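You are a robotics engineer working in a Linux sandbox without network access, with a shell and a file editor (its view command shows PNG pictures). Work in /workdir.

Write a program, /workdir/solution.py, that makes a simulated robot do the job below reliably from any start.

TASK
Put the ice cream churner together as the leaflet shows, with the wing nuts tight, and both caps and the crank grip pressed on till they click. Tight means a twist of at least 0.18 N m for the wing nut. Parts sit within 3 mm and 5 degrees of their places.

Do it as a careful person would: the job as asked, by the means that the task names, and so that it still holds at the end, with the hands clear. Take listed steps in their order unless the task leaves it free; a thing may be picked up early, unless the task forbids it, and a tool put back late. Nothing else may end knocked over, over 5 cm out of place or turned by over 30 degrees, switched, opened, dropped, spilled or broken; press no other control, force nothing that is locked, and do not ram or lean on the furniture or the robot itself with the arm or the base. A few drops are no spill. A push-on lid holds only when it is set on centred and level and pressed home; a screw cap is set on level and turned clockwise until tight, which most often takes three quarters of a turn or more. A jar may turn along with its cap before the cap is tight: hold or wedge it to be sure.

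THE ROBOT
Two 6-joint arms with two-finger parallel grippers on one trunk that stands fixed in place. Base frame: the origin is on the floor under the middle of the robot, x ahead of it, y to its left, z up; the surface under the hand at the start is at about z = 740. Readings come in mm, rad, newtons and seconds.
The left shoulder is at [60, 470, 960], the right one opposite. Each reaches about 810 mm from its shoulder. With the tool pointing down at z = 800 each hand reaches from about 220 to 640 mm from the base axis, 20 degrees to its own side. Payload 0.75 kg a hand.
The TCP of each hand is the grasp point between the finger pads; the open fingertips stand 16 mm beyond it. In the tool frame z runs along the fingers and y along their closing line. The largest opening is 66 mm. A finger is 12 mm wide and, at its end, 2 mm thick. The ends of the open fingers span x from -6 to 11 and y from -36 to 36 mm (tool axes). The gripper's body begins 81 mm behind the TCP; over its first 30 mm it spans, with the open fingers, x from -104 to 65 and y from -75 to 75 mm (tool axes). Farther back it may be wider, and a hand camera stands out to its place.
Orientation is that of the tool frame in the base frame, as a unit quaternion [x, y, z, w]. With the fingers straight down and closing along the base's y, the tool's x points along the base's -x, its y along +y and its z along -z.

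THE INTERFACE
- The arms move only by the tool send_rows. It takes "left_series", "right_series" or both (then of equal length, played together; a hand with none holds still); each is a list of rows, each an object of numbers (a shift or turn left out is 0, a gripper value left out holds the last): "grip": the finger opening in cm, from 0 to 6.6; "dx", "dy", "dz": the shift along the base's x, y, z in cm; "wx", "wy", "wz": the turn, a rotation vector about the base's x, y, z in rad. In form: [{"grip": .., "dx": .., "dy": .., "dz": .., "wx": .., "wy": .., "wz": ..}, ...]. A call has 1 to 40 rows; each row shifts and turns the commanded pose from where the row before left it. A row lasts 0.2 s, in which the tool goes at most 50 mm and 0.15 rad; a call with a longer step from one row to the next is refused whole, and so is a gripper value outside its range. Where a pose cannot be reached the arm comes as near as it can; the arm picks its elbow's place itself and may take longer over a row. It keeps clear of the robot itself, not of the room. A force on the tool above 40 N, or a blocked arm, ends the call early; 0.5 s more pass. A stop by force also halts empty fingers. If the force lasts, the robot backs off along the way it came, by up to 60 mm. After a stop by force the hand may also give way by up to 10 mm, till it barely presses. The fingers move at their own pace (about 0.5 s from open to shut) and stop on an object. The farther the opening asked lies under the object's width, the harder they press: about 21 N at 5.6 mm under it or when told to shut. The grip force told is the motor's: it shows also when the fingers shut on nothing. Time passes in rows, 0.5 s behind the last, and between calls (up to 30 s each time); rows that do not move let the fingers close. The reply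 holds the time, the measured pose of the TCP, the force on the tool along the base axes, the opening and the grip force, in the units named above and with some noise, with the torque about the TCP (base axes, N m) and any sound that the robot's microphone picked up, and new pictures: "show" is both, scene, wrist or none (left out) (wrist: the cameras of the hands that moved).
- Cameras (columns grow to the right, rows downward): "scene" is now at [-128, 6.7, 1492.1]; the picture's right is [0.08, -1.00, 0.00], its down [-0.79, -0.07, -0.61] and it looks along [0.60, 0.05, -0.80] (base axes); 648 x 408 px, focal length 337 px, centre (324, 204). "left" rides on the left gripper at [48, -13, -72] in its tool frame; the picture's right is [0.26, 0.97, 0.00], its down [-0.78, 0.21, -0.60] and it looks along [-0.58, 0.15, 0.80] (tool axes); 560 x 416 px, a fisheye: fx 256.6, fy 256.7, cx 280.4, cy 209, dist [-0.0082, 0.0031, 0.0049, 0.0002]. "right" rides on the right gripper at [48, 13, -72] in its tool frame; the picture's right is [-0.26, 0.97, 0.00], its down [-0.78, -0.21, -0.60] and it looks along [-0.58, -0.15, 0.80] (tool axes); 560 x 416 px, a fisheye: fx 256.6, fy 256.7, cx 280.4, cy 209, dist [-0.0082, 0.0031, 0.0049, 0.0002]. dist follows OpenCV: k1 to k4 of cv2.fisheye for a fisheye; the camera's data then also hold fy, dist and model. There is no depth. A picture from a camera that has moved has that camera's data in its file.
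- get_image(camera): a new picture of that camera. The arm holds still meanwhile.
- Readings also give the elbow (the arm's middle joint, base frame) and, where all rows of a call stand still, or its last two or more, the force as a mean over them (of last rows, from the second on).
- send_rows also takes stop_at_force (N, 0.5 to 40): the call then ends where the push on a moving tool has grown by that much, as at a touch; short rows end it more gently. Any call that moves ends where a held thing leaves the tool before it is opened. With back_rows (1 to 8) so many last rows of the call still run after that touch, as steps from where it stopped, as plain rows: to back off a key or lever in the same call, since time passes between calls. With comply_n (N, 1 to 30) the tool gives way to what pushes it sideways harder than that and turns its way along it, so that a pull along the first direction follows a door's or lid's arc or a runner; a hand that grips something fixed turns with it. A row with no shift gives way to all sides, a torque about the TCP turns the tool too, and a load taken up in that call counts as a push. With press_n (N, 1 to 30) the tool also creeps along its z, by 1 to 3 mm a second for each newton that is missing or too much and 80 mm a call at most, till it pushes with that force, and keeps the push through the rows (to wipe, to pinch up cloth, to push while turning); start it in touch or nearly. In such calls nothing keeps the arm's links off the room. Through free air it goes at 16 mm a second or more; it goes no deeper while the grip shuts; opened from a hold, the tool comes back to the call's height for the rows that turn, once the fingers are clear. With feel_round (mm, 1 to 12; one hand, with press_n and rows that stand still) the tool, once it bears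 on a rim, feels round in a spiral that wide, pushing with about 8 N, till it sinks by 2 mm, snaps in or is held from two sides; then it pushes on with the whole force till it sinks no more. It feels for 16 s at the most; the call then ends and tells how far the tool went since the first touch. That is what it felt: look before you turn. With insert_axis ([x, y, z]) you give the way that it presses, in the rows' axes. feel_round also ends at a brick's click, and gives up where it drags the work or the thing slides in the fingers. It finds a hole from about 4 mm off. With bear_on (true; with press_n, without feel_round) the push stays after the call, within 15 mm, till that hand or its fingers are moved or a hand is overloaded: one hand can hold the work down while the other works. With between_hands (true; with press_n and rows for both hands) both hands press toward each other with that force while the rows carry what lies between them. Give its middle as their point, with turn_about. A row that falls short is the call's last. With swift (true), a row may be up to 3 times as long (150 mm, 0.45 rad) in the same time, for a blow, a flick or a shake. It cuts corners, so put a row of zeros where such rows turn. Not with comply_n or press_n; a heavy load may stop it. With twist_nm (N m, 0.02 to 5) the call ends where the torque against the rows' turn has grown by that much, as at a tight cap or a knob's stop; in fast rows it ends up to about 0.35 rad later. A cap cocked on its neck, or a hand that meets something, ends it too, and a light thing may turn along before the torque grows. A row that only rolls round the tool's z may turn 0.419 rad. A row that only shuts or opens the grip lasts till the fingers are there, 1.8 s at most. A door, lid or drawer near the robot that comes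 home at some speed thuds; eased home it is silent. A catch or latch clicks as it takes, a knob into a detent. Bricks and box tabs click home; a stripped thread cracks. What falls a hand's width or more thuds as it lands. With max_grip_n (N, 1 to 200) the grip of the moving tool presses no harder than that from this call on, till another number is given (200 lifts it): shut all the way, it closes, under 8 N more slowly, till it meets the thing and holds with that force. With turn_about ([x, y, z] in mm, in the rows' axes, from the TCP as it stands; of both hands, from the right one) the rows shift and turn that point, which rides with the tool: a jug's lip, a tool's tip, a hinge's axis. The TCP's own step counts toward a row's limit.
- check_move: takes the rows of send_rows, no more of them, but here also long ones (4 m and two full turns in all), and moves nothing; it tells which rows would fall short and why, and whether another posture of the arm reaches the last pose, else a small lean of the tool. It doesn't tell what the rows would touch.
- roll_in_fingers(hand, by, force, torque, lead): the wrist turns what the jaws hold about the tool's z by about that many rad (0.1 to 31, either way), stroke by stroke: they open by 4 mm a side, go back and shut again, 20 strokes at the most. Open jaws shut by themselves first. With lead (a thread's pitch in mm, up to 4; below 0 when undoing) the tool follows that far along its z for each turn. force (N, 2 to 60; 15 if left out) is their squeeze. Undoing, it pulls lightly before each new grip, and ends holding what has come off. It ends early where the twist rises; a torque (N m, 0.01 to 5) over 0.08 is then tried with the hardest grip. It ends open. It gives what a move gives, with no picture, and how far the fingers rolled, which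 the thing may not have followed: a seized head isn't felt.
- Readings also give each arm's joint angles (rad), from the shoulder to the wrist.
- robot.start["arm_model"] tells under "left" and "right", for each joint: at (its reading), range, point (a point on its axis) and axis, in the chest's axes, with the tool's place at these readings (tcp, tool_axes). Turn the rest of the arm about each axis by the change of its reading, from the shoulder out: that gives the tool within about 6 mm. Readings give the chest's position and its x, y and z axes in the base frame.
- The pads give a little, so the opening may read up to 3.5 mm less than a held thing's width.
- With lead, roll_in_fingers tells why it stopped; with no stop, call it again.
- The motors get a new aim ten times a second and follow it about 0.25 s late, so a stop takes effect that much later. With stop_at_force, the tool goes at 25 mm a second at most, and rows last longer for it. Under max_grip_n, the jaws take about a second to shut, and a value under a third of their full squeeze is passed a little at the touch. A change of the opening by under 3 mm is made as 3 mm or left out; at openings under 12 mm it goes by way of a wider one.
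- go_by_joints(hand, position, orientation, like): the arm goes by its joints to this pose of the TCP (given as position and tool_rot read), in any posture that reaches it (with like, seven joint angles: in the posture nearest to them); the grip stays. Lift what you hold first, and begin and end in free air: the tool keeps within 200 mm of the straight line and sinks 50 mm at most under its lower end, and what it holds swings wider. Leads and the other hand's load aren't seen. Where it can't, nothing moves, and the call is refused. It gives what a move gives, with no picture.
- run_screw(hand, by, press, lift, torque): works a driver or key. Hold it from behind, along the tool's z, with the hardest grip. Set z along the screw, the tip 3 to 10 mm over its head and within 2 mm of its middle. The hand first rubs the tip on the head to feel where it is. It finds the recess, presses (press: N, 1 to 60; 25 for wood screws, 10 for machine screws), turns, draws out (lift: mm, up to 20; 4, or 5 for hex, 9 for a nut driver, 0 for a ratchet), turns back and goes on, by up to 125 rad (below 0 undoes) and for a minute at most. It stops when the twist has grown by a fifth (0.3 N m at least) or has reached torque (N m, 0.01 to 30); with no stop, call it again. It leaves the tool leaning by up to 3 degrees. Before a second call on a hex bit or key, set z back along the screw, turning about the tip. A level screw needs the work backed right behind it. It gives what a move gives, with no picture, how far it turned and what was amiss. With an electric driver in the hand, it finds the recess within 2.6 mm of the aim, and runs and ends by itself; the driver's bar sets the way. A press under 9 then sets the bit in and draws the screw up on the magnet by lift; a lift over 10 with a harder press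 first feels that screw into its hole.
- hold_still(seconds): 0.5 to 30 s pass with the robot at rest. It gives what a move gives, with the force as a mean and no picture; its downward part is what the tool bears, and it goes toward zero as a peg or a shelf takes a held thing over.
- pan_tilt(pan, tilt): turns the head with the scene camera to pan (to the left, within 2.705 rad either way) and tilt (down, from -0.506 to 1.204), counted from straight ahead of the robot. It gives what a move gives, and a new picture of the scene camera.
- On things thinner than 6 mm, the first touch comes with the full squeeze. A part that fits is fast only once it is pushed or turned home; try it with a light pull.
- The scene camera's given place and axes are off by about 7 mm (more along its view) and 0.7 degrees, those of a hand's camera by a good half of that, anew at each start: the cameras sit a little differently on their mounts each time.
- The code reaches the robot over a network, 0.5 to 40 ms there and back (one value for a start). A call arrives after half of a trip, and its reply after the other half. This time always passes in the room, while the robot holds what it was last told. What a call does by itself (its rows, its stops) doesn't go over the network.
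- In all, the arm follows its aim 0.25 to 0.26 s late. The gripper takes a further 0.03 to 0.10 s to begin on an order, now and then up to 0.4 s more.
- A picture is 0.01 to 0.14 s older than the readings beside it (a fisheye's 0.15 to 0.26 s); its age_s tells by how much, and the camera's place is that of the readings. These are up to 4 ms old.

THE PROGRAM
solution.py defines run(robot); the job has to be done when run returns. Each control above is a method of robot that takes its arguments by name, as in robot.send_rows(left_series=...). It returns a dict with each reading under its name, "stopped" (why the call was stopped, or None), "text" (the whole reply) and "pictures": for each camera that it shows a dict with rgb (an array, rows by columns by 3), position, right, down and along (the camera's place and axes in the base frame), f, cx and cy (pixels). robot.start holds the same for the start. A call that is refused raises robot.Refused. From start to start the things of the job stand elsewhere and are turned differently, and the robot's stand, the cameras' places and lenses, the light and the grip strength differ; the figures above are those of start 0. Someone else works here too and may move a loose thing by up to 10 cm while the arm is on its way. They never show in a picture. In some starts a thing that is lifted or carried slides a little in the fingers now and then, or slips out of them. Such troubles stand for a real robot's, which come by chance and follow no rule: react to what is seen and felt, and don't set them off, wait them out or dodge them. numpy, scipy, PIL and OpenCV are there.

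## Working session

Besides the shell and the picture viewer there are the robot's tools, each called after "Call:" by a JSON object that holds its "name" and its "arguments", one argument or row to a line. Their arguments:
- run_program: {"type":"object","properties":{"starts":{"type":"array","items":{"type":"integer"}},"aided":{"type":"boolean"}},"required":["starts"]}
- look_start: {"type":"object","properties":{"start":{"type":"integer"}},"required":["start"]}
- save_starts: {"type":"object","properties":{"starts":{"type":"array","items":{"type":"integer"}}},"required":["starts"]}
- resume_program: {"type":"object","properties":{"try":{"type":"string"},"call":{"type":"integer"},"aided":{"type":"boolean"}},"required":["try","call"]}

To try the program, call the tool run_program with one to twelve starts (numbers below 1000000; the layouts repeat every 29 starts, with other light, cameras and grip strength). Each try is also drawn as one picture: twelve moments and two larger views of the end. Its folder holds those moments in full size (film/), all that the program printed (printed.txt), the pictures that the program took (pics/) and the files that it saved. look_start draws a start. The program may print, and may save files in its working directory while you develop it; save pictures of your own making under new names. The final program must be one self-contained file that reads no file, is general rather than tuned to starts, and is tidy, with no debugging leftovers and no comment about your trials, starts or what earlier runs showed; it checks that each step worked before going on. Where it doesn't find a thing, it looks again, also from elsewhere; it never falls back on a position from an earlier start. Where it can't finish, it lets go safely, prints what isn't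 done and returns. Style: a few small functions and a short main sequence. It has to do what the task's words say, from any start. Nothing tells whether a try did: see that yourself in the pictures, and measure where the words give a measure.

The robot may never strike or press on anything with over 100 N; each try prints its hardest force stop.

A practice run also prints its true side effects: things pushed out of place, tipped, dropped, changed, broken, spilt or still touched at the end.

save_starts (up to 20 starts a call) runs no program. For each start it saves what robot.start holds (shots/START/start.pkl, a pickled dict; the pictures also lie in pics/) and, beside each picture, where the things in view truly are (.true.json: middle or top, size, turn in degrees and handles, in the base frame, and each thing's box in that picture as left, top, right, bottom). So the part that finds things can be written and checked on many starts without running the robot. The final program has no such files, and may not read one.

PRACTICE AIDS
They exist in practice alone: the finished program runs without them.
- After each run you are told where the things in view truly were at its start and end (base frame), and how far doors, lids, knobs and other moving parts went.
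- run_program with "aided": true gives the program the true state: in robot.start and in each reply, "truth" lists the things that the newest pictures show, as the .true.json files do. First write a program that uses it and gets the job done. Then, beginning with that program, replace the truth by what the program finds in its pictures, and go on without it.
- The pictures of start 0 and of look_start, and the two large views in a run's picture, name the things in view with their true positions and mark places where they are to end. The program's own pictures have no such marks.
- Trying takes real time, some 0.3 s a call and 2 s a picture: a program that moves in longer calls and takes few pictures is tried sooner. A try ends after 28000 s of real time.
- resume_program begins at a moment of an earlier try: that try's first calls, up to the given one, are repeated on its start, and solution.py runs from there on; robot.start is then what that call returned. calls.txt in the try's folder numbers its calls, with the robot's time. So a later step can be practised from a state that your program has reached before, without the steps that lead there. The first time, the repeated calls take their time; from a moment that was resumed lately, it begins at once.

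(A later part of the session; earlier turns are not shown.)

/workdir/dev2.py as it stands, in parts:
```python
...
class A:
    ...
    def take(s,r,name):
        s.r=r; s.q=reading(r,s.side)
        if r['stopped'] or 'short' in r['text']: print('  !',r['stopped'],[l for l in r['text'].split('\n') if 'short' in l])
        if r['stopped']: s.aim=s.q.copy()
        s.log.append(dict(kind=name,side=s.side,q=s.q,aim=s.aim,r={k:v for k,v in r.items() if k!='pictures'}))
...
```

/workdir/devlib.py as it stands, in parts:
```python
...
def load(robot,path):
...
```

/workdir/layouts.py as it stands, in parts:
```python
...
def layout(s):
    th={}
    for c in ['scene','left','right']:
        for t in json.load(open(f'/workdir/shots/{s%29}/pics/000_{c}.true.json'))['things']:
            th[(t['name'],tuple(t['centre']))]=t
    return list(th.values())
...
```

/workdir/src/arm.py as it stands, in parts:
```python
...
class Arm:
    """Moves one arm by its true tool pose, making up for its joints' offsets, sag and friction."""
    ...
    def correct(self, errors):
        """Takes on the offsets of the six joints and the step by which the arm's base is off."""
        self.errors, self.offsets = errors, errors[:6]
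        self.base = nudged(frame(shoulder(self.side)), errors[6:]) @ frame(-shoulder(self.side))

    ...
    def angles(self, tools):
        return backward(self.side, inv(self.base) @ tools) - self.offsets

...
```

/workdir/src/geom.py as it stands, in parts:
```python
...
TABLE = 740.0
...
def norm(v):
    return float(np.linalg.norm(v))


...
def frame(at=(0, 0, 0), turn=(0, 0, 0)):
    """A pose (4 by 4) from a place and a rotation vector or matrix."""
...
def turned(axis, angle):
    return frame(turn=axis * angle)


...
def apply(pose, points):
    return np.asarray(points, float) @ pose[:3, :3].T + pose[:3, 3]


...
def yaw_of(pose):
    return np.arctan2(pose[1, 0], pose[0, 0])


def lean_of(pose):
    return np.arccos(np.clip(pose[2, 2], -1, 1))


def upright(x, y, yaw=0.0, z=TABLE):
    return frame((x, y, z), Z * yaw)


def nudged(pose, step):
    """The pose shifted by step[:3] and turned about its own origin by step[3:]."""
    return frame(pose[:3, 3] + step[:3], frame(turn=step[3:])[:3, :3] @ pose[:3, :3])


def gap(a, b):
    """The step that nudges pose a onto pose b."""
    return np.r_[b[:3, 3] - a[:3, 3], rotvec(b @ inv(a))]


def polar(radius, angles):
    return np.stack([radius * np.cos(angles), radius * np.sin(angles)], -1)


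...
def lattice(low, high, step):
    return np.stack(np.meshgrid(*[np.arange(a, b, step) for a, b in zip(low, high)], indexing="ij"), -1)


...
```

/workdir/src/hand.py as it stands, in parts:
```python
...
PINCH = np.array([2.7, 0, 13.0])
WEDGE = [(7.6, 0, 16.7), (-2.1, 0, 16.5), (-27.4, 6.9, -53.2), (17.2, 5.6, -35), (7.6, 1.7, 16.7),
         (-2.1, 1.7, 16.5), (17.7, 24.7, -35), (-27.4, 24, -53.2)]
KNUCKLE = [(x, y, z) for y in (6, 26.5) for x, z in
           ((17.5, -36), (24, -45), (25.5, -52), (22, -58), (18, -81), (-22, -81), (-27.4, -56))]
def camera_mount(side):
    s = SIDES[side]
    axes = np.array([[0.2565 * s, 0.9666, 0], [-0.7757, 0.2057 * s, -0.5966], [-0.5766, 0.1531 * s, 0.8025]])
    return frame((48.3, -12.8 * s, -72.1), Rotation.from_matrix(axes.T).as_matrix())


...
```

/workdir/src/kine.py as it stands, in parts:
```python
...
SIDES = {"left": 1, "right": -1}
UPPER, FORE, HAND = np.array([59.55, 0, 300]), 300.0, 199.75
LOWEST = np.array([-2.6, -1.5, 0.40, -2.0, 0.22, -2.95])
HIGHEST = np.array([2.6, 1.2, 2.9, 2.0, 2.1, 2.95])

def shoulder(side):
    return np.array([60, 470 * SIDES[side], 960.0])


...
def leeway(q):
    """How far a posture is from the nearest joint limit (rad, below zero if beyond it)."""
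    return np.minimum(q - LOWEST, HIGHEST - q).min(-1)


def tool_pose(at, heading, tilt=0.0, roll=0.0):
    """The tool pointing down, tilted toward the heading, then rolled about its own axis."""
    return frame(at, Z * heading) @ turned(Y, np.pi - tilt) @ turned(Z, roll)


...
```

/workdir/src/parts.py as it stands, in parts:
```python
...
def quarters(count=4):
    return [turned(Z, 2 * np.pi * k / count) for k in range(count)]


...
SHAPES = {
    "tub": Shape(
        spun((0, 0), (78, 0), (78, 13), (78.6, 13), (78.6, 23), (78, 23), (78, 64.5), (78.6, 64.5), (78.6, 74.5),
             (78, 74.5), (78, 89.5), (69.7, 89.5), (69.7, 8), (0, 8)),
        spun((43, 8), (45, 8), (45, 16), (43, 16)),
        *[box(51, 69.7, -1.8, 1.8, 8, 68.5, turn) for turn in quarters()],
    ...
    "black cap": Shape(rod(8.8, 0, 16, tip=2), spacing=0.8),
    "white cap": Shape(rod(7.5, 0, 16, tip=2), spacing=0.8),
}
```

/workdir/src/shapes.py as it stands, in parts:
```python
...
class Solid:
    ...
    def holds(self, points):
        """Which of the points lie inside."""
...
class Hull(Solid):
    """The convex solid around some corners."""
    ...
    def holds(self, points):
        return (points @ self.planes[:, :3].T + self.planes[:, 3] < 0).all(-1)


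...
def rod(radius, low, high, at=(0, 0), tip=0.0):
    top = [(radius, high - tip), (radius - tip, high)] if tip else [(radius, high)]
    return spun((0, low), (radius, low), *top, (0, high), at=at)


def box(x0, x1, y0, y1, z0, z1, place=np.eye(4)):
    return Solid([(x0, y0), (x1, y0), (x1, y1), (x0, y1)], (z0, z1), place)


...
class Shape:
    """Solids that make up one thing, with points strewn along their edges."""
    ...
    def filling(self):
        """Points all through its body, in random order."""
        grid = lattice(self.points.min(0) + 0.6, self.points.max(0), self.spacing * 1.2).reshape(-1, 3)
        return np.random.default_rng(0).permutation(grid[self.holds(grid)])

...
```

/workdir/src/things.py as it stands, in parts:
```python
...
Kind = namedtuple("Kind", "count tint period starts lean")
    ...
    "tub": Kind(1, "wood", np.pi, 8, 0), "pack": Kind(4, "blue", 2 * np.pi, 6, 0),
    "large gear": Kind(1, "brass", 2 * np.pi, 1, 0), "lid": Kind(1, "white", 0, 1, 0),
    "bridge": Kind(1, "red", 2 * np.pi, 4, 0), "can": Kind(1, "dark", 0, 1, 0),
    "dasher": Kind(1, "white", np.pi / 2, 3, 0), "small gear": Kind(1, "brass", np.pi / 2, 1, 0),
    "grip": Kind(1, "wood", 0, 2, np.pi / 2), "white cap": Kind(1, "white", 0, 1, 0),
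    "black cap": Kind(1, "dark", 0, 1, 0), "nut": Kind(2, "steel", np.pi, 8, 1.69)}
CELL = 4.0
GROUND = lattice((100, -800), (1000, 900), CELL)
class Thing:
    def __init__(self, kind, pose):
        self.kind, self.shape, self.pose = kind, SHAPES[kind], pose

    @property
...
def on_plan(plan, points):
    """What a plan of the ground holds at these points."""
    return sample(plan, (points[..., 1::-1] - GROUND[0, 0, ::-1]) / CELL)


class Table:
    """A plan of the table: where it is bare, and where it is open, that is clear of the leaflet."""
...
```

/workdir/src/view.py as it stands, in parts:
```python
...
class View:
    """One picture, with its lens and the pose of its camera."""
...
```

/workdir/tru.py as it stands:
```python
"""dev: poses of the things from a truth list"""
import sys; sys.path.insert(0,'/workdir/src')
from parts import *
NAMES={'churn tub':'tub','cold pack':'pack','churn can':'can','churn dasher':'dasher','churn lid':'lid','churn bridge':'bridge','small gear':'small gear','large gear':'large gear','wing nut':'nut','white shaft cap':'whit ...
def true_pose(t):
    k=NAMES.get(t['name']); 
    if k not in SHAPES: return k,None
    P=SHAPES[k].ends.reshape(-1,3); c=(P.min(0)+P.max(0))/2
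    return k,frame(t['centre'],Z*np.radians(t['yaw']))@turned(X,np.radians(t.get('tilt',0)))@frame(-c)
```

View /workdir/tmp/a.png

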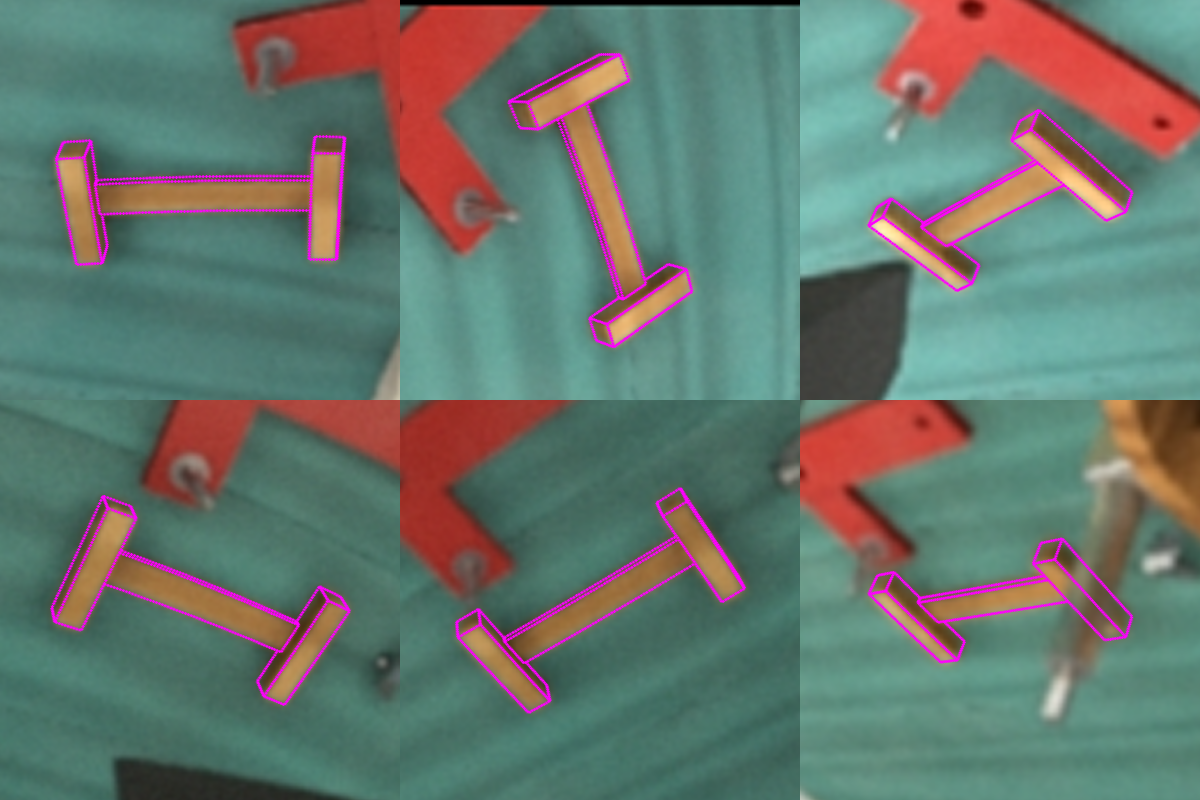

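```bash
cd /workdir && python - <<'E'
s=open('src/parts.py').read()
s=s.replace('''    "white cap": Shape(rod(7.5, 0, 16, tip=2), spacing=0.8),
''','''    "white cap": Shape(rod(7.5, 0, 16, tip=2), spacing=0.8),
    "rest": Shape(*[box(48.7, 61, -30, 30, 0, 12.5, turn) for turn in quarters(2)], box(-49, 49, -8.4, 8.4, 0, 3)),
''')
open('src/parts.py','w').write(s)
s=open('src/things.py').read()
s=s.replace('''    "grip": Kind(''','''    "rest": Kind(1, "wood", np.pi, 4, 0), "grip": Kind(''')
s=s.replace(''', "white cap": Kind(1, "white", 0, 1, 0),
    "black cap": Kind(1, "dark", 0, 1, 0), "nut"''',''',
    "white cap": Kind(1, "white", 0, 1, 0), "black cap": Kind(1, "dark", 0, 1, 0),
    "nut"''')
s=s.replace('''        self.kind, self.shape, self.pose = kind, SHAPES[kind], pose
''','''        self.kind, self.shape, self.pose, self.seated = kind, SHAPES[kind], pose, False
''')
open('src/things.py','w').write(s)
E
cat > src/plan.py <<'E'
from things import *
from arm import *


# ---------------------------------------------------------------- room to move

def skin(x0, x1, y0, y1, z0, z1):
    axes = [np.linspace(a, b, int((b - a) / 17) + 2) for a, b in ((x0, x1), (y0, y1), (z0, z1))]
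    points = np.stack(np.meshgrid(*axes), -1).reshape(-1, 3)
    return points[((points == (x0, y0, z0)) | (points == (x1, y1, z1))).any(1)]


BODY = np.r_[skin(-28, 28, -76, 76, -125, -78), skin(-108, -45, -28, 28, -150, -85),
             skin(30, 66, -30, 30, -110, -70), skin(-40, 40, -40, 40, -280, -150)]
FINGER = np.r_[Shape(Hull(WEDGE), spacing=5).points, WEDGE, KNUCKLE]


def finger_points(opening):
    finger = FINGER + Y * np.reshape(opening, (-1, 1, 1)) / 2
    return np.concatenate([finger, finger * (1, -1, 1)], 1)


def carried(poses, points):
    return np.float32(points) @ np.float32(poses[..., :3, :3]).swapaxes(-1, -2) + np.float32(poses[..., None, :3, 3])


def raised(poses, height):
    return frame(Z * height) @ poses


class Relief:
    """How high things stand all over the table."""

    CELL = 1.5

    def __init__(self, table, things):
        leaflet = cv2.dilate(np.minimum(np.cumsum(table.leaflet, 0) * CELL * 1.8, 265), np.ones((3, 3)))
        self.heights = cv2.resize(np.float32(TABLE + leaflet), None, fx=CELL / self.CELL, fy=CELL / self.CELL)
        for thing in things:
            points = apply(thing.pose, np.r_[thing.shape.points, thing.shape.filling])
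            np.maximum.at(self.heights.ravel(), self.cells(points), np.float32(points[:, 2]))
        self.widened = {}

    def cells(self, points):
        rows, columns = (np.clip((points[..., i] - GROUND[0, 0, i]) / self.CELL + 0.5, 0, size - 1).astype(np.int32)
                         for i, size in enumerate(self.heights.shape))
        return rows * self.heights.shape[1] + columns

    def room(self, points, margin):
        """How far the lowest of the points is above everything within the margin around it."""
        if margin not in self.widened:
            disc = cv2.getStructuringElement(cv2.MORPH_ELLIPSE, (round(margin / self.CELL) * 2 + 1,) * 2)
            self.widened[margin] = cv2.dilate(self.heights, disc)
        return (points[..., 2] - self.widened[margin].take(self.cells(points))).min(-1)

    def crowding(self, tools, openings, roomy=5):
        """The cost of having the hand at these poses: infinite where it would touch something."""
        body, fingers = carried(tools, BODY), carried(tools, finger_points(openings))
        fits = (self.room(body, 10) > 3) & (self.room(fingers, 1.5) > -0.5)
        return np.where(fits, 0.4 * (self.room(body, 20) < 10) + 0.6 * (self.room(fingers, roomy) < -0.5), np.inf)


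def strain(arm, tools, rise):
    """The cost of the postures for these tool poses: infinite if the arm cannot also rise from there."""
    spare = np.minimum(leeway(arm.angles(tools)), leeway(arm.angles(raised(tools, rise))))
    tilt = np.arccos(np.clip(-tools[..., 2, 2], -1, 1))
    return np.where((spare > 0.04) & (tilt < 1.15), tilt ** 2 + 0.08 / np.maximum(spare, 0.04), np.inf)


# ---------------------------------------------------------------- grasps

AROUND = np.radians(np.arange(0, 360, 10))
RISES = {"tub": 90, "pack": 120, "can": 135, "dasher": 140, "lid": 90}


def handles(kind):
    """Where a thing may be pinched: the point, the bearing of the closing line, the width and a cost."""
    def around(height, width):
        return [((0, 0, height), bearing, width, 0) for bearing in AROUND[:18]]

    def wall(radius, height, width):
        return [((*polar(radius, bearing), height), bearing, width, 0) for bearing in AROUND]

    return {
        "tub": wall(74, 70, 9), "can": wall(41.5, 103, 2), "dasher": around(130, 10), "lid": around(19, 25.4),
        "pack": [((*polar(56.5, along), 88), along + askew, (21 + 12 * abs(askew)) / np.cos(askew),
                  3 * abs(along) + 8 * askew ** 2) for along in (0, -0.2, 0.2) for askew in np.arange(-3, 4) / 4.5],
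        "bridge": [((0, -27, 7), 0, 30, 0), ((25, 0, 7), np.pi / 2, 34, 1), ((-25, 0, 7), np.pi / 2, 34, 1)],
        "large gear": around(15, 21), "small gear": around(15, 19), "grip": around(26, 19),
        "black cap": around(9.5, 17.6), "white cap": around(9.5, 15), "nut": [((0, 0, 16), 0, 34, 0)]}[kind]


class Grasps:
    """All the ways to hold a kind of thing: poses of the tool in its frame."""

    def __init__(self, kind):
        self.kind = kind
        tilts = np.radians(np.arange(-180, 180, 5 if kind in ("nut", "bridge") else 10))
        rows = [(tool_pose(point, bearing + side * np.pi / 2, tilt) @ frame(-PINCH), width, cost)
                for point, bearing, width, cost in handles(kind) for side in (1, -1) for tilt in tilts]
        self.poses, self.widths, self.costs = map(np.array, zip(*rows))
        self.openings = self.widths + 12

    def own_costs(self, table, pose):
        """What each grasp costs with only the thing itself and the table top in the way."""
        pose = frame((400, 0, pose[2, 3]), pose[:3, :3])
        tools, costs = pose @ self.poses, np.full(len(self.poses), np.inf)
        down = tools[:, 2, 2] < -0.4
        costs[down] = Relief(table, [Thing(self.kind, pose)]).crowding(tools[down], self.openings[down], 3)
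        return costs + self.costs

    def efforts(self, arms, relief, poses, own, most=None):
        """The cost of each grasp by each arm, for the thing at each of the poses."""
        tools = poses[:, None] @ self.poses[np.isfinite(own)]
        costs = np.full((len(poses), len(arms), len(own)), np.inf)
        costs[..., np.isfinite(own)] = np.stack([strain(a, tools, RISES.get(self.kind, 70)) for a in arms], 1)
        costs += own
        for chunk in np.array_split(np.argwhere(np.isfinite(costs)), 1 + np.isfinite(costs).sum() // 2000):
            pose, _, grasp = chunk.T
            costs[tuple(chunk.T)] += relief.crowding(poses[pose] @ self.poses[grasp], self.openings[grasp])
        return costs


grasps_for = cache(Grasps)
E
cat > p1.py <<'E'
from devlib import *
from plan import *
from tru import true_pose
from layouts import layout
import time
def fake(s):
    arms=[]
    for side in SIDES:
        a=Arm.__new__(Arm); a.side=side; a.mount=camera_mount(side); a.correct(np.zeros(12)); arms.append(a)
    things=[]
    for t in layout(s):
        k,p=true_pose(t)
        if k=='grip': p=frame(t['centre'],Z*np.radians(t['yaw']+90))@turned(X,np.pi/2)@frame(-SHAPES[k].middle)
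        if k=='bridge': p=frame(t['centre'],Z*np.radians(t['yaw']))@frame(-SHAPES[k].middle)
        low=apply(p,SHAPES[k].points)[:,2].min()
        p[2,3]+=740-low if k!='bridge' else max(0,740-low)
        things.append(Thing(k,p))
    import json
    c=json.load(open(f'shots/{s}/pics/000_scene.json')); c['rgb']=cv2.imread(f'shots/{s}/pics/000_scene.png')[...,::-1].copy()
    return arms,Table([View(c)]),things
if __name__=='__main__':
  for s in range(29):
    arms,table,things=fake(s); table.leaflet*=0; line=[]; t0=time.time()
    for t in things:
        if t.kind=='rest': continue
        G=grasps_for(t.kind); own=G.own_costs(table,t.pose)
        c=G.efforts(arms,Relief(table,[o for o in things if o is not t]),t.pose[None],own).min()
        if c>1.6: line.append('%s %.1f(%.1f)'%(t.kind,c,G.efforts(arms,Relief(table,[]),t.pose[None],own).min()))
    print(s,int(GROUND[table.top>0][:,0].min()),line,'%.0fs'%(time.time()-t0))
E
python p1.py
```

```text
0 204 ['pack inf(inf)', 'pack inf(inf)', 'large gear inf(1.0)'] 3s
1 208 [] 2s
2 256 [] 2s
3 228 [] 2s
4 244 ['pack inf(inf)'] 2s
5 200 [] 1s
6 216 ['pack 1.8(1.8)'] 2s
7 216 ['nut inf(inf)'] 2s
8 248 ['large gear inf(1.2)', 'nut inf(0.7)'] 2s
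9 220 ['pack 1.9(1.9)'] 2s
10 228 ['pack 2.5(2.5)'] 2s
11 208 ['nut inf(inf)'] 2s
12 220 ['nut inf(0.2)'] 2s
13 296 [] 2s
14 232 [] 2s
15 268 [] 2s
16 228 [] 2s
17 212 [] 2s
18 252 ['pack 1.8(1.7)'] 2s
19 200 [] 2s
20 260 ['nut inf(inf)'] 2s
21 252 ['pack 2.4(2.4)', 'pack 3.8(3.3)'] 2s
22 224 [] 2s
23 220 [] 2s
24 220 [] 2s
25 232 [] 2s
26 228 ['pack inf(2.4)'] 2s
27 216 [] 2s
28 216 [] 2s
```

```bash
cd /workdir && python - <<'E'
s=open('src/plan.py').read()
a=s.index('def handles'); b=s.index('    def own_costs')
s=s[:a]+'''def handles(kind):
    """Where a thing may be pinched: frames with y along the closing line, each with a width and a cost."""
    def pinch(point, bearing, width, cost=0.0):
        return frame(point, Z * (bearing - np.pi / 2)), width, cost

    def around(height, width):
        return [pinch(Z * height, bearing, width) for bearing in AROUND[:18]]

    def wall(radius, height, width):
        return [pinch((*polar(radius, bearing), height), bearing, width) for bearing in AROUND]

    def end_to_end(height, length):
        return [(frame(Z * height, X * np.pi / 2), length, 3.0)]

    return {
        "tub": wall(74, 70, 9), "can": wall(41.5, 103, 2), "dasher": around(130, 10), "lid": around(19, 25.4),
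        "pack": [pinch((*polar(56.5, along), 88), along + askew, 21 + 30 * abs(askew), 4 * abs(along) + 6 * abs(askew))
                 for along in (0, -0.25, 0.25, -0.5, 0.5) for askew in np.arange(-3, 4) / 5],
        "bridge": [pinch((0, -27, 7), 0, 30)] + [pinch((x, 0, 7), np.pi / 2, 34, 1) for x in (25, -25)],
        "large gear": around(15, 21), "small gear": around(15, 19), "grip": around(26, 19) + end_to_end(22.5, 45),
        "black cap": around(9.5, 17.6), "white cap": around(9.5, 15),
        "nut": [pinch(Z * 16 + Y * y, 0, 34, abs(y) / 4) for y in (0, -2, 2)] + end_to_end(10, 20)}[kind]


class Grasps:
    """All the ways to hold a kind of thing: poses of the tool in its frame."""

    def __init__(self, kind):
        self.kind = kind
        tilts = np.radians(np.arange(-180, 180, 5 if kind in ("nut", "bridge") else 10))
        rows = [(pinch @ turned(Y, tilt) @ flip @ frame(-PINCH), width, cost)
                for pinch, width, cost in handles(kind) for flip in quarters(2) for tilt in tilts]
        self.poses, self.widths, self.costs = map(np.array, zip(*rows))
        self.openings = self.widths + 12

'''+s[b:]
s=s.replace("down = tools[:, 2, 2] < -0.4","down = (tools[:, 2, 2] < -0.3) & (abs(tools[:, 2, 1]) < 0.4)").replace("(tilt < 1.15)","(tilt < 1.25)")
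open('src/plan.py','w').write(s)
E
python p1.py | grep -v '\[\]'; cat > p2.py <<'E'
from p1 import *
arms,table,things=fake(0); table.leaflet*=0; R=Relief(table,[])
for kind in ('pack','nut','grip','bridge','black cap','large gear'):
    t=[t for t in things if t.kind==kind][0]; G=grasps_for(kind); own=G.own_costs(table,t.pose)
    for D in (660,700,730):
        P=np.array([frame((60+D,470,0),Z*y)@frame(-t.middle*(1,1,0))@t.pose for y in np.arange(12)*np.pi/6])
        print(kind,D,G.efforts(arms[:1],R,P,own).min((1,2)).round(1))
E
python p2.py
```

```text
0 204 ['pack 3.9(3.9)', 'pack inf(inf)', 'large gear inf(1.0)'] 3s
4 244 ['pack inf(7.5)'] 2s
6 216 ['pack 2.6(2.6)'] 2s
7 216 ['pack 1.9(1.9)', 'nut inf(inf)'] 2s
8 248 ['large gear inf(1.2)', 'nut inf(0.7)'] 2s
9 220 ['pack 1.9(1.9)'] 2s
10 228 ['pack 2.9(2.9)'] 2s
11 208 ['nut inf(inf)'] 2s
12 220 ['nut 3.5(0.2)'] 2s
18 252 ['pack 2.7(2.2)'] 2s
20 260 ['nut inf(inf)'] 2s
21 252 ['pack 2.8(2.8)', 'pack 2.8(2.8)'] 2s
26 228 ['pack 4.4(2.6)'] 2s
pack 660 [3.  3.8 0.9 0.5 0.5 0.9 2.8 3.  1.6 0.6 0.5 0.8]
pack 700 [inf inf 2.9 0.9 0.9 2.1 3.8 4.5 2.2 1.  0.8 2.3]
pack 730 [inf inf 6.  2.7 2.5 2.6 5.2 6.  3.1 2.  1.8 5.8]
nut 660 [inf 1.1 0.8 0.9 inf inf inf 0.9 0.7 0.8 inf inf]
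nut 700 [inf inf 2.  3.9 inf inf inf inf 1.3 2.2 inf inf]
nut 730 [inf inf inf inf inf inf inf inf inf inf inf inf]
grip 660 [0.7 0.7 0.7 1.5 2.3 1.6 0.7 0.8 0.8 1.6 2.2 1.3]
grip 700 [1.3 1.2 1.8 5.  4.3 inf 1.6 1.5 2.9 5.  4.3 inf]
grip 730 [inf inf inf inf inf inf inf inf inf inf inf inf]
bridge 660 [1.5 1.7 1.3 1.5 1.6 1.5 1.7 1.1 1.3 1.  2.1 1.6]
bridge 700 [1.9 inf 2.  inf 2.1 1.9 2.6 inf 1.9 1.9 inf 1.9]
bridge 730 [2.7 inf inf inf inf 2.5 inf inf inf inf inf 2.5]
black cap 660 [0.7 0.7 0.7 0.7 0.7 0.7 0.7 0.7 0.7 0.7 0.7 0.7]
black cap 700 [1.3 1.3 1.3 1.3 1.3 1.3 1.3 1.3 1.3 1.3 1.3 1.3]
black cap 730 [inf inf inf inf inf inf inf inf inf inf inf inf]
large gear 660 [0.8 0.7 0.7 0.7 0.7 0.7 0.7 0.7 0.8 0.7 0.7 0.7]
large gear 700 [1.6 1.2 1.2 1.2 1.2 1.2 1.2 1.3 2.4 1.2 1.2 1.2]
large gear 730 [inf inf inf inf inf inf inf inf inf inf inf inf]
```

```bash
cd /workdir && python - <<'E'
s=open('src/plan.py').read()
a=s.index('def handles'); b=s.index('    def own_costs')
s=s[:a]+'''Pinch = namedtuple("Pinch", "frame width cost askew", defaults=(0.0, (0, 0, 0)))


def pinches(kind):
    """Where a thing may be pinched (y is the closing line), and how far askew the fingers may come at it."""
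    def across(point, bearing):
        return frame(point, Z * (bearing - np.pi / 2))

    def around(height, width):
        return [Pinch(across(Z * height, bearing), width) for bearing in AROUND[:18]]

    def wall(radius, height, width):
        return [Pinch(across((*polar(radius, bearing), height), bearing), width) for bearing in AROUND]

    def end_to_end(height, length):
        return [Pinch(frame((0, 2 * up, height), X * up * np.pi / 2), length, 3, (lean, 0, askew))
                for up in (1, -1) for lean in (0, -0.12, 0.12) for askew in (0, -0.25, 0.25)]

    slants = np.arange(-2, 3) * 0.3
    return {
        "tub": wall(74, 70, 9), "can": wall(41.5, 103, 2), "dasher": around(130, 10), "lid": around(19, 25.4),
        "pack": [Pinch(across((*polar(56.5, along), 88 - 8 * abs(lean)), along), 21, 4 * abs(along), (lean, 0, askew))
                 for along in (0, -0.25, 0.25) for lean in slants for askew in slants],
        "bridge": [Pinch(across(point, bearing), width, cost, (0, 0, askew)) for askew in (0, -0.25, 0.25)
                   for point, bearing, width, cost in (((0, -27, 7), 0, 30, 0), ((25, 0, 7), np.pi / 2, 34, 1),
                                                       ((-25, 0, 7), np.pi / 2, 34, 1))],
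        "large gear": around(15, 21), "small gear": around(15, 19), "grip": around(26, 19) + end_to_end(22.5, 45),
        "black cap": around(9.5, 17.6), "white cap": around(9.5, 15),
        "nut": [Pinch(across((0, y, 16), 0), 34, abs(y) / 4) for y in (0, -2, 2)] + end_to_end(10, 20)}[kind]


class Grasps:
    """All the ways to hold a kind of thing: the tool's pose in its frame, before and after the fingers square it."""

    def __init__(self, kind):
        self.kind = kind
        tilts = np.radians(np.arange(-180, 180, 5 if kind in ("nut", "bridge") else 10))
        turns = [turned(Y, tilt) @ flip @ frame(-PINCH) for flip in quarters(2) for tilt in tilts]
        rows = [(p.frame @ frame(turn=p.askew) @ turn, p.frame @ turn, p.width, p.cost, norm(p.askew))
                for p in pinches(kind) for turn in turns]
        self.poses, self.squared, self.widths, costs, askew = map(np.array, zip(*rows))
        self.costs, self.openings = costs + 7 * askew, np.minimum(self.widths + 12 + 30 * askew, OPEN)

'''+s[b:]
s=s.replace("down = (tools[:, 2, 2] < -0.3) & (abs(tools[:, 2, 1]) < 0.4)","down = (tools[:, 2, 2] < -0.3) & (abs((pose @ self.squared)[:, 2, 1]) < 0.4)")
open('src/plan.py','w').write(s)
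s=open('src/kine.py').read()
s=s.replace("-2.0, 0.22,","-2.0, 0.15,")
open('src/kine.py','w').write(s)
E
python p1.py | grep -v '\[\]'; python p2.py
```

```text
0 204 ['pack 3.6(3.6)', 'pack 5.2(5.2)', 'large gear inf(1.0)'] 3s
4 244 ['pack 5.3(5.2)'] 2s
6 216 ['pack 2.5(2.5)'] 2s
7 216 ['pack 1.9(1.9)', 'nut inf(3.6)'] 2s
8 248 ['large gear inf(1.2)', 'nut inf(0.7)'] 2s
9 220 ['pack 1.9(1.9)'] 2s
10 228 ['pack 2.9(2.9)'] 2s
11 208 ['nut inf(8.3)'] 2s
12 220 ['nut 3.2(0.2)'] 2s
18 252 ['pack 3.4(2.2)'] 2s
20 260 ['nut 4.3(4.3)'] 2s
21 252 ['pack 2.8(2.8)', 'pack 2.8(2.8)'] 2s
26 228 ['pack 2.6(2.4)'] 2s
pack 660 [3.1 3.5 0.9 0.5 0.5 0.9 3.7 3.7 1.6 0.6 0.5 0.8]
pack 700 [4.2 5.  2.9 0.9 0.9 2.1 4.8 5.1 2.2 1.  0.8 2.3]
pack 730 [5.9 6.  4.7 2.7 2.3 2.6 5.9 6.9 3.4 2.  1.8 3.8]
nut 660 [4.  1.1 0.8 0.9 4.4 3.8 3.7 0.9 0.7 0.8 3.8 3.7]
nut 700 [5.9 inf 2.  3.9 6.5 4.3 4.5 inf 1.3 2.2 5.4 4.3]
nut 730 [inf inf inf inf inf inf inf inf inf inf inf inf]
grip 660 [0.7 0.7 0.7 1.5 2.3 1.6 0.7 0.8 0.8 1.6 2.2 1.3]
grip 700 [1.3 1.2 1.8 4.9 4.3 6.  1.6 1.5 2.9 4.9 4.3 6. ]
grip 730 [inf 3.5 inf inf inf inf inf inf inf inf inf inf]
bridge 660 [1.5 1.7 1.3 1.5 1.6 1.5 1.7 1.1 1.3 1.  2.1 1.6]
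bridge 700 [1.9 4.2 2.  inf 2.1 1.9 2.6 inf 1.3 1.9 inf 1.9]
bridge 730 [2.7 inf inf inf 4.2 2.3 inf inf inf inf inf 2.5]
black cap 660 [0.7 0.7 0.7 0.7 0.7 0.7 0.7 0.7 0.7 0.7 0.7 0.7]
black cap 700 [1.3 1.3 1.3 1.3 1.3 1.3 1.3 1.3 1.3 1.3 1.3 1.3]
black cap 730 [inf inf inf inf inf inf inf inf inf inf inf inf]
large gear 660 [0.8 0.7 0.7 0.7 0.7 0.7 0.7 0.7 0.8 0.7 0.7 0.7]
large gear 700 [1.6 1.2 1.2 1.2 1.2 1.2 1.2 1.3 2.4 1.2 1.2 1.2]
large gear 730 [inf inf inf inf inf inf inf inf inf inf inf inf]
```

```bash
cd /workdir && python - <<'E'
import pickle
s=pickle.load(open('shots/0/start.pkl','rb'))
m=s['arm_model']['left']
print([j['range'] for j in m['joints']] if 'joints' in m else m)
E
```

```text
{'at': [0.70511, 0.12444, 0.0, 1.43082, -0.00017, 1.60867, 0.7011], 'range': [[-3.05433, 3.05433], [-1.81514, 1.22173], [0.0, 0.0], [0.03491, 3.10669], [-3.05433, 3.05433], [-1.8326, 2.19911], [-3.05433, 3.05433]], 'point': [[60.0, 470.0, -48.0], [60.0, 470.0, 0.0], [60.0, 470.0, 0.0], [133.4, 407.6, 290.3], [285.7, 278.0, 293.4], [361.8, 213.2, 295.0], [360.0, 214.7, 190.2]], 'axis': [[0.0, 0.0, -1.0], [0.6481, 0.7616, 0.0], [0.0, 0.0, 0.0], [0.6481, 0.7616, 0.0], [-0.7615, 0.648, -0.0156], [0.6481, 0.7616, 0.0001], [0.017, -0.0146, 0.9998]], 'slides': [False, False, False, False, False, False, False], 'tcp': [358.5, 216.1, 95.3], 'tool_axes': [[-0.9999, 0.003, 0.0162], [0.0033, 0.9999, 0.0146], [-0.0162, 0.0146, -0.9998]]}
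```

```bash
cd /workdir && python - <<'E'
s=open('src/kine.py').read()
s=s.replace("HIGHEST = np.array([2.6, 1.2,","HIGHEST = np.array([2.6, 1.24,")
open('src/kine.py','w').write(s)
s=open('src/plan.py').read()
a=s.index('    def own_costs')
s=s[:a]+'''    def own_costs(self, table, pose, holds):
        """What each grasp costs with only the thing itself and the table top in the way."""
        pose = frame((400, 0, pose[2, 3]), pose[:3, :3])
        tools, costs = pose @ holds, np.full(len(holds), np.inf)
        down = (tools[:, 2, 2] < -0.3) & (abs((pose @ self.squared)[:, 2, 1]) < 0.4)
        costs[down] = Relief(table, [Thing(self.kind, pose)]).crowding(tools[down], self.openings[down], 3)
        return costs + self.costs

    def efforts(self, arms, poses, holds, own, relief=None):
        """The cost of each grasp by each arm, for the thing at each of the poses."""
        tools = poses[:, None] @ holds[np.isfinite(own)]
        costs = np.full((len(poses), len(arms), len(own)), np.inf)
        costs[..., np.isfinite(own)] = np.stack([strain(a, tools, RISES.get(self.kind, 70)) for a in arms], 1)
        costs += own
        for chunk in np.array_split(np.argwhere(np.isfinite(costs)), 1 + costs.size // 6000) if relief else ():
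            pose, _, grasp = chunk.T
            costs[tuple(chunk.T)] += relief.crowding(poses[pose] @ holds[grasp], self.openings[grasp])
        return costs


grasps_for = cache(Grasps)


# ---------------------------------------------------------------- routes

REGRASP = 4.0
Route = namedtuple("Route", "cost arm grasp places costs")


def free_spots(table, thing, others, stance, count=250):
    """Poses on the table, in the given stance, where there is room for the thing, with their costs."""
    free = table.open.copy()
    for other in others:
        outline = cv2.convexHull(np.float32(apply(other.pose, other.shape.points)[:, 1::-1] - GROUND[0, 0, ::-1]))
        cv2.fillConvexPoly(free, np.int32(outline / CELL), 0)
    space = cv2.distanceTransform(free, cv2.DIST_L2, 5) * CELL
    tries = np.random.default_rng(0).uniform((230, -560, 0), (660, 560, 2 * np.pi), (3000, 3))
    middle = frame(apply(stance, thing.shape.middle) * (-1, -1, 0)) @ stance
    spots = np.array([upright(*spot, 0) @ middle for spot in tries])
    room = on_plan(space, carried(spots, thing.shape.filling[:80])).min(1)
    spots, room = spots[room > 22][:count], room[room > 22][:count]
    return spots, np.maximum(55 - room, 0) / 20


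def route(arms, table, thing, others, goals):
    """The best way to take a thing toward one of its goals, setting it down on the way if need be."""
    grasps, relief = grasps_for(thing.kind), Relief(table, others)
    standing = grasps.own_costs(table, upright(0, 0), grasps.squared)
    picks = grasps.efforts(arms, thing.pose[None], grasps.poses, grasps.own_costs(table, thing.pose, grasps.poses),
                           relief)[0]
    puts = grasps.efforts(arms, goals, grasps.squared, standing, relief).min(0, initial=np.inf)
    totals, places, costs = picks + puts, [goals], [np.zeros(len(goals))]
    stances = [upright(0, 0)]
    if lean_of(thing.pose) > 0.7:
        stances += [thing.pose] + [upright(0, 0, z=TABLE + 2) @ turned(X, a) for a in (-0.25, 0.25)
                                   if thing.kind == "nut"]
    for stance in stances:
        spots, fees = free_spots(table, thing, others, stance)
        fees += REGRASP + 3 * min(lean_of(stance), 1)
        if totals.min() > picks.min() + fees.min(initial=np.inf):
            own = grasps.own_costs(table, stance, grasps.squared)
            own[(picks.min(0) > picks.min() + 5) & (grasps.costs > 0)] = np.inf
            there, checked = grasps.efforts(arms, spots, grasps.squared, own), set()
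            onward = (there + np.minimum(puts, 3 * REGRASP)).min((1, 2))
            ways = fees + onward + (there + picks).min((1, 2))
            while (best := ways.argmin()) not in checked and ways[best] < totals.min():
                there[best] = grasps.efforts(arms, spots[[best]], grasps.squared, own, relief)[0]
                onward[best] = (there[best] + np.minimum(puts, 3 * REGRASP)).min()
                ways[best] = fees[best] + onward[best] + (there[best] + picks).min()
                checked.add(best)
                totals = np.minimum(totals, picks + there[best] + fees[best] + onward[best])
            fees += np.where([i in checked for i in range(len(spots))], onward, onward + 1)
        else:
            fees += 3 * REGRASP
        places.append(spots)
        costs.append(fees)
    arm, grasp = np.unravel_index(totals.argmin(), totals.shape)
    return Route(totals.min(), arms[arm], grasp, np.concatenate(places), np.concatenate(costs))


def best_place(arm, thing, hold, opening, relief, way):
    """The index of the place on a route that suits the way the thing is now held, or None."""
    tools = way.places @ hold
    costs = way.costs + strain(arm, tools, RISES.get(thing.kind, 70))
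    costs[np.isfinite(costs)] += relief.crowding(tools[np.isfinite(costs)], opening)
    return costs.argmin() if np.isfinite(costs.min()) else None


def distance_to(starts, ends, points):
    """How near each stretch on the table comes to the points."""
    along, offsets = (ends - starts)[:, None], points[:, :2] - starts[:, None]
    shares = np.clip((offsets * along).sum(2) / np.maximum((along * along).sum(2), 1), 0, 1)
    return np.linalg.norm(offsets - shares[..., None] * along, axis=2).min(1)


def work_site(table, tub, others):
    """Where the tub should stand for both arms to work on it, and the things that are in its way there."""
    here = np.r_[tub.pose[:2, 3], yaw_of(tub.pose)]
    sites = np.r_[[here], lattice((250, -150, here[2] - 1.5), (480, 200, here[2] + 1.6), 10).reshape(-1, 3)]
    sites = np.r_[[here], np.concatenate([sites[1:] + Z * turn for turn in np.arange(0, 3.1, 0.15)])]
    shoulders = np.array([shoulder(side)[:2] for side in SIDES])[:, None]
    studs = [np.linalg.norm(sites[:, :2] + polar(post, sites[:, 2]) - shoulders, axis=2).min(0) for post in (POST, -POST)]
    middle = np.linalg.norm(sites[:, :2] - shoulders, axis=2)
    costs = (np.maximum(np.max(studs, 0) - 500, 0) / 15) ** 2 + (np.maximum(middle - 520, 0) ** 2).sum(0) / 45 ** 2
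    costs += 100 * (on_plan(cv2.distanceTransform(table.open, cv2.DIST_L2, 5), sites[None])[0] * CELL < 85)
    costs[1:] += 3 + np.linalg.norm(sites[1:] - here, axis=1) / 150 + abs(sites[1:, 2] - here[2])
    starts = np.broadcast_to(here[:2], (len(sites), 2))
    blocks = np.array([distance_to(starts, sites[:, :2], apply(t.pose, t.shape.filling[:40])) < 112 for t in others])
    blocks[:, 0] = False
    best = (costs + [{"rest": 100, "bridge": 8}.get(t.kind, 2.5) for t in others] @ blocks).argmin()
    return upright(*sites[best]), [t for t, block in zip(others, blocks[:, best]) if block]
'''
open('src/plan.py','w').write(s)
E
cat > p3.py <<'E'
from p1 import *
def seats(kind,tub,things):
    P=tub.pose; spin=lambda n,z,at=(0,0),ph=0:np.array([P@upright(*at,ph+2*np.pi*k/n,z) for k in range(n)])
    if kind=='pack': return np.array([g for g in spin(4,8,ph=np.pi/4) if not any(t.seated and t.kind=='pack' and abs(t.pose-g).max()<.1 for t in things)])
    if kind=='can': return spin(24,8)
    if kind=='dasher': return spin(4,16)
    if kind=='lid': return spin(24,117)
    if kind=='bridge': return spin(2,150)
    B=[t for t in things if t.kind=='bridge'][0].pose; P=B
    if kind=='nut': return np.concatenate([spin(12,8,(x,0)) for x in(90,-90) if not any(t.seated and t.kind=='nut' and norm(t.pose[:3,3]-apply(B,(x,0,8)))<3 for t in things)])
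    if kind=='small gear': return spin(4,9)
    if kind=='large gear': return spin(1,9,AXLE)
    if kind=='grip': return spin(24,17,AXLE+CRANK)
    if kind=='black cap': return spin(24,29,AXLE)
    if kind=='white cap': return spin(24,29)
def move(arms,table,thing,things,goals,log,ghost=[]):
    for leg in range(4):
        others=[o for o in things if o is not thing]+ghost; way=route(arms,table,thing,others,goals)
        if not np.isfinite(way.cost): log.append(thing.kind+' STUCK'); return False
        G=grasps_for(thing.kind); i=best_place(way.arm,thing,G.squared[way.grasp],G.widths[way.grasp]+12,Relief(table,others),way)
        if i is None: log.append(thing.kind+' NOPLACE'); return False
        thing.pose=way.places[i]; done=i<len(goals)
        if lean_of(thing.pose)<.5: thing.pose=upright(*thing.pose[:2,3],yaw_of(thing.pose)) if not done else thing.pose
        if not done or way.cost>3: log.append('%s%s:%s%.0f'%(thing.kind[:7],'' if done else '>',way.arm.side[0],way.cost))
        if done or not len(goals): thing.seated=done; return True
    log.append('LOOP')
if __name__=='__main__':
  for s in map(int,sys.argv[1:]):
    arms,table,things=fake(s); table.leaflet*=0; t0=time.time(); log=[]
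    tub=[t for t in things if t.kind=='tub'][0]; site,blockers=work_site(table,tub,[t for t in things if t is not tub])
    log.append('tub %d,%d,%d>%d,%d,%d'%(*tub.pose[:2,3],yaw_of(tub.pose)*57.3%180,*site[:2,3],yaw_of(site)*57.3%180))
    ghost=[Thing('tub',nudged(tub.pose,gap(tub.pose,site)*k/4)) for k in range(1,5)]
    for t in blockers: move(arms,table,t,things,np.zeros((0,4,4)),log,ghost)
    tub.pose=site; log.append('|')
    for kind in ['pack']*4+['can','dasher','lid','bridge','nut','nut','small gear','large gear','grip','black cap','white cap']:
        C=[t for t in things if t.kind==kind and not t.seated]
        if not C: continue
        goals=seats(kind,tub,things)
        t=min(C,key=lambda t:route(arms,table,t,[o for o in things if o is not t],goals).cost) if len(C)>1 else C[0]
        move(arms,table,t,things,goals,log)
    print(s,' '.join(log),'%.0fs'%(time.time()-t0),flush=True)
E
export OMP_NUM_THREADS=1 OPENBLAS_NUM_THREADS=1; (timeout 550 python p3.py 0 1 2 3 > tmp/o1 2>&1 & timeout 550 python p3.py 4 5 13 7 > tmp/o2 2>&1; wait); cat tmp/o1 tmp/o2
```

```text
0 tub 432,101,89>300,60,89 | pack:l9 pack>:l11 nut>:r8 17s
1 tub 531,101,174>310,0,123 large gear STUCK | pack>:l5 large gear STUCK grip>:r9 15s
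2 tub 547,116,19>350,0,70 small gear STUCK black cap STUCK | pack>:l14 nut>:r10 small gear STUCK grip>:r9 black cap STUCK 15s
3 tub 445,-30,90>350,-90,133 nut STUCK grip STUCK | pack:l3 pack:l7 nut:r6 nut STUCK grip STUCK 15s
4 tub 487,-202,89>350,0,89 can>:l16 lid STUCK | pack:l3 pack>:l14 lid STUCK nut>:r10 18s
5 tub 325,117,13>310,60,22 | nut:r3 13s
13 tub 585,30,179>390,20,76 lid>:l19 white cap STUCK black cap STUCK | pack:l7 pack>:l15 pack>:l15 pack>:l15 pack>:l15 LOOP nut:r7 nut>:r11 nut:r3 grip>:r9 black cap STUCK white cap STUCK 19s
7 tub 414,119,69>380,20,78 | pack>:l5 pack>:l16 nut:r6 nut>:l16 grip>:r9 18s
```

```bash
cd /workdir && python - <<'E'
s=open('src/plan.py').read()
s=s.replace("def route(arms, table, thing, others, goals):","def route(arms, table, thing, others, goals, reserved=()):")
s=s.replace("free_spots(table, thing, others, stance)\n","free_spots(table, thing, [*others, *reserved], stance)\n")
s=s.replace("stance, count=250)","stance, count=350)")
s=s.replace('''    tries = np.random.default_rng(0).uniform((230, -560, 0), (660, 560, 2 * np.pi), (3000, 3))
''','''    tries = np.random.default_rng(0).uniform((230, -1, 0), (660, 1, 2 * np.pi), (3000, 3))
    tries[:, 1] *= 200 + 380 * tries[:, 1] ** 4
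''')
s=s.replace("onward, onward + 1)","onward, onward + 3)")
open('src/plan.py','w').write(s)
s=open('p3.py').read()
s=s.replace("if o is not thing]+ghost; way=route(arms,table,thing,others,goals)","if o is not thing]; way=route(arms,table,thing,others,goals,ghost)")
open('p3.py','w').write(s)
E
export OMP_NUM_THREADS=1 OPENBLAS_NUM_THREADS=1; (timeout 550 python p3.py $(seq 0 14) > tmp/o1 2>&1 & timeout 550 python p3.py $(seq 15 28) > tmp/o2 2>&1; wait); cat tmp/o1 tmp/o2
```

```text
0 tub 432,101,89>300,60,89 | pack:l9 pack>:l11 nut>:r8 14s
1 tub 531,101,174>310,0,123 large g>:l16 | pack>:l5 grip>:r9 13s
2 tub 547,116,19>350,0,70 small g>:r16 black c>:l17 | pack>:l8 nut>:r10 grip>:r9 15s
3 tub 445,-30,90>350,-90,133 nut>:r18 grip>:r18 | pack:l3 pack:l7 nut:r6 14s
4 tub 487,-202,89>350,0,89 can>:l16 lid>:r17 | pack:l3 pack>:l13 nut>:r10 14s
5 tub 325,117,13>310,60,22 | nut:r3 11s
6 tub 442,51,87>310,0,87 nut>:l19 white c>:r16 | pack:l7 nut:l5 13s
7 tub 414,119,69>380,20,78 | pack>:l5 pack>:l15 nut:r6 nut>:l16 grip>:r9 16s
8 tub 421,41,179>350,20,59 | pack>:l9 pack>:l8 nut:r8 14s
9 tub 432,-54,92>320,10,92 pack>:r16 | pack>:r8 nut>:r10 14s
10 tub 437,-128,89>320,-20,89 lid>:l16 small g>:r16 | pack>:l6 pack:l10 nut>:r9 14s
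11 tub 436,220,88>310,40,88 lid>:l16 | nut>:r11 nut>:l21 grip>:r11 16s
12 tub 428,1,98>310,-10,98 | nut:r7 nut:r7 14s
13 tub 585,30,179>390,20,76 lid>:l16 white c>:r17 black c>:l17 | pack:l7 pack>:l8 nut:r7 nut>:r11 nut:r3 grip>:r9 16s
14 tub 436,6,93>320,20,93 lid>:l16 | pack>:l6 nut:r7 13s
15 tub 591,63,173>360,20,62 lid>:l17 | pack>:l8 bridge>:r18 nut:r7 nut:r7 grip>:r9 15s
16 tub 296,-3,127>370,-110,127 | pack:l4 pack>:r6 pack>:l9 nut>:r11 14s
17 tub 358,58,4>310,50,29 | pack:l5 10s
18 tub 638,144,89>340,40,89 dasher>:l16 lid>:l17 black c>:l16 | pack>:l9 nut>:r10 14s
19 tub 367,142,151>300,60,22 | pack>:r5 12s
20 tub 634,103,80>350,0,80 pack>:l16 small g>:l16 white c>:r17 | pack>:l9 nut:r4 nut>:r18 14s
21 tub 433,73,11>350,10,63 nut>:r19 | pack:r5 pack>:l13 nut:r7 nut>:r10 15s
22 tub 436,49,90>320,30,90 | pack:l5 nut>:r10 13s
23 tub 489,90,84>320,50,84 can>:l16 | nut:r7 nut>:r11 nut:r3 15s
24 tub 582,50,16>350,0,68 nut>:r20 white c>:r16 | pack>:l7 nut>:r8 grip>:l11 15s
25 tub 532,3,123>370,-10,105 dasher>:r16 nut>:l18 white c>:l17 | pack>:l9 nut>:l10 14s
26 tub 504,-17,25>320,30,42 | pack:l5 12s
27 tub 316,111,16>250,70,16 | pack:l3 nut:l7 nut STUCK 15s
28 tub 484,-51,164>330,-20,130 nut>:l18 | nut:r7 grip>:r9 14s
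```

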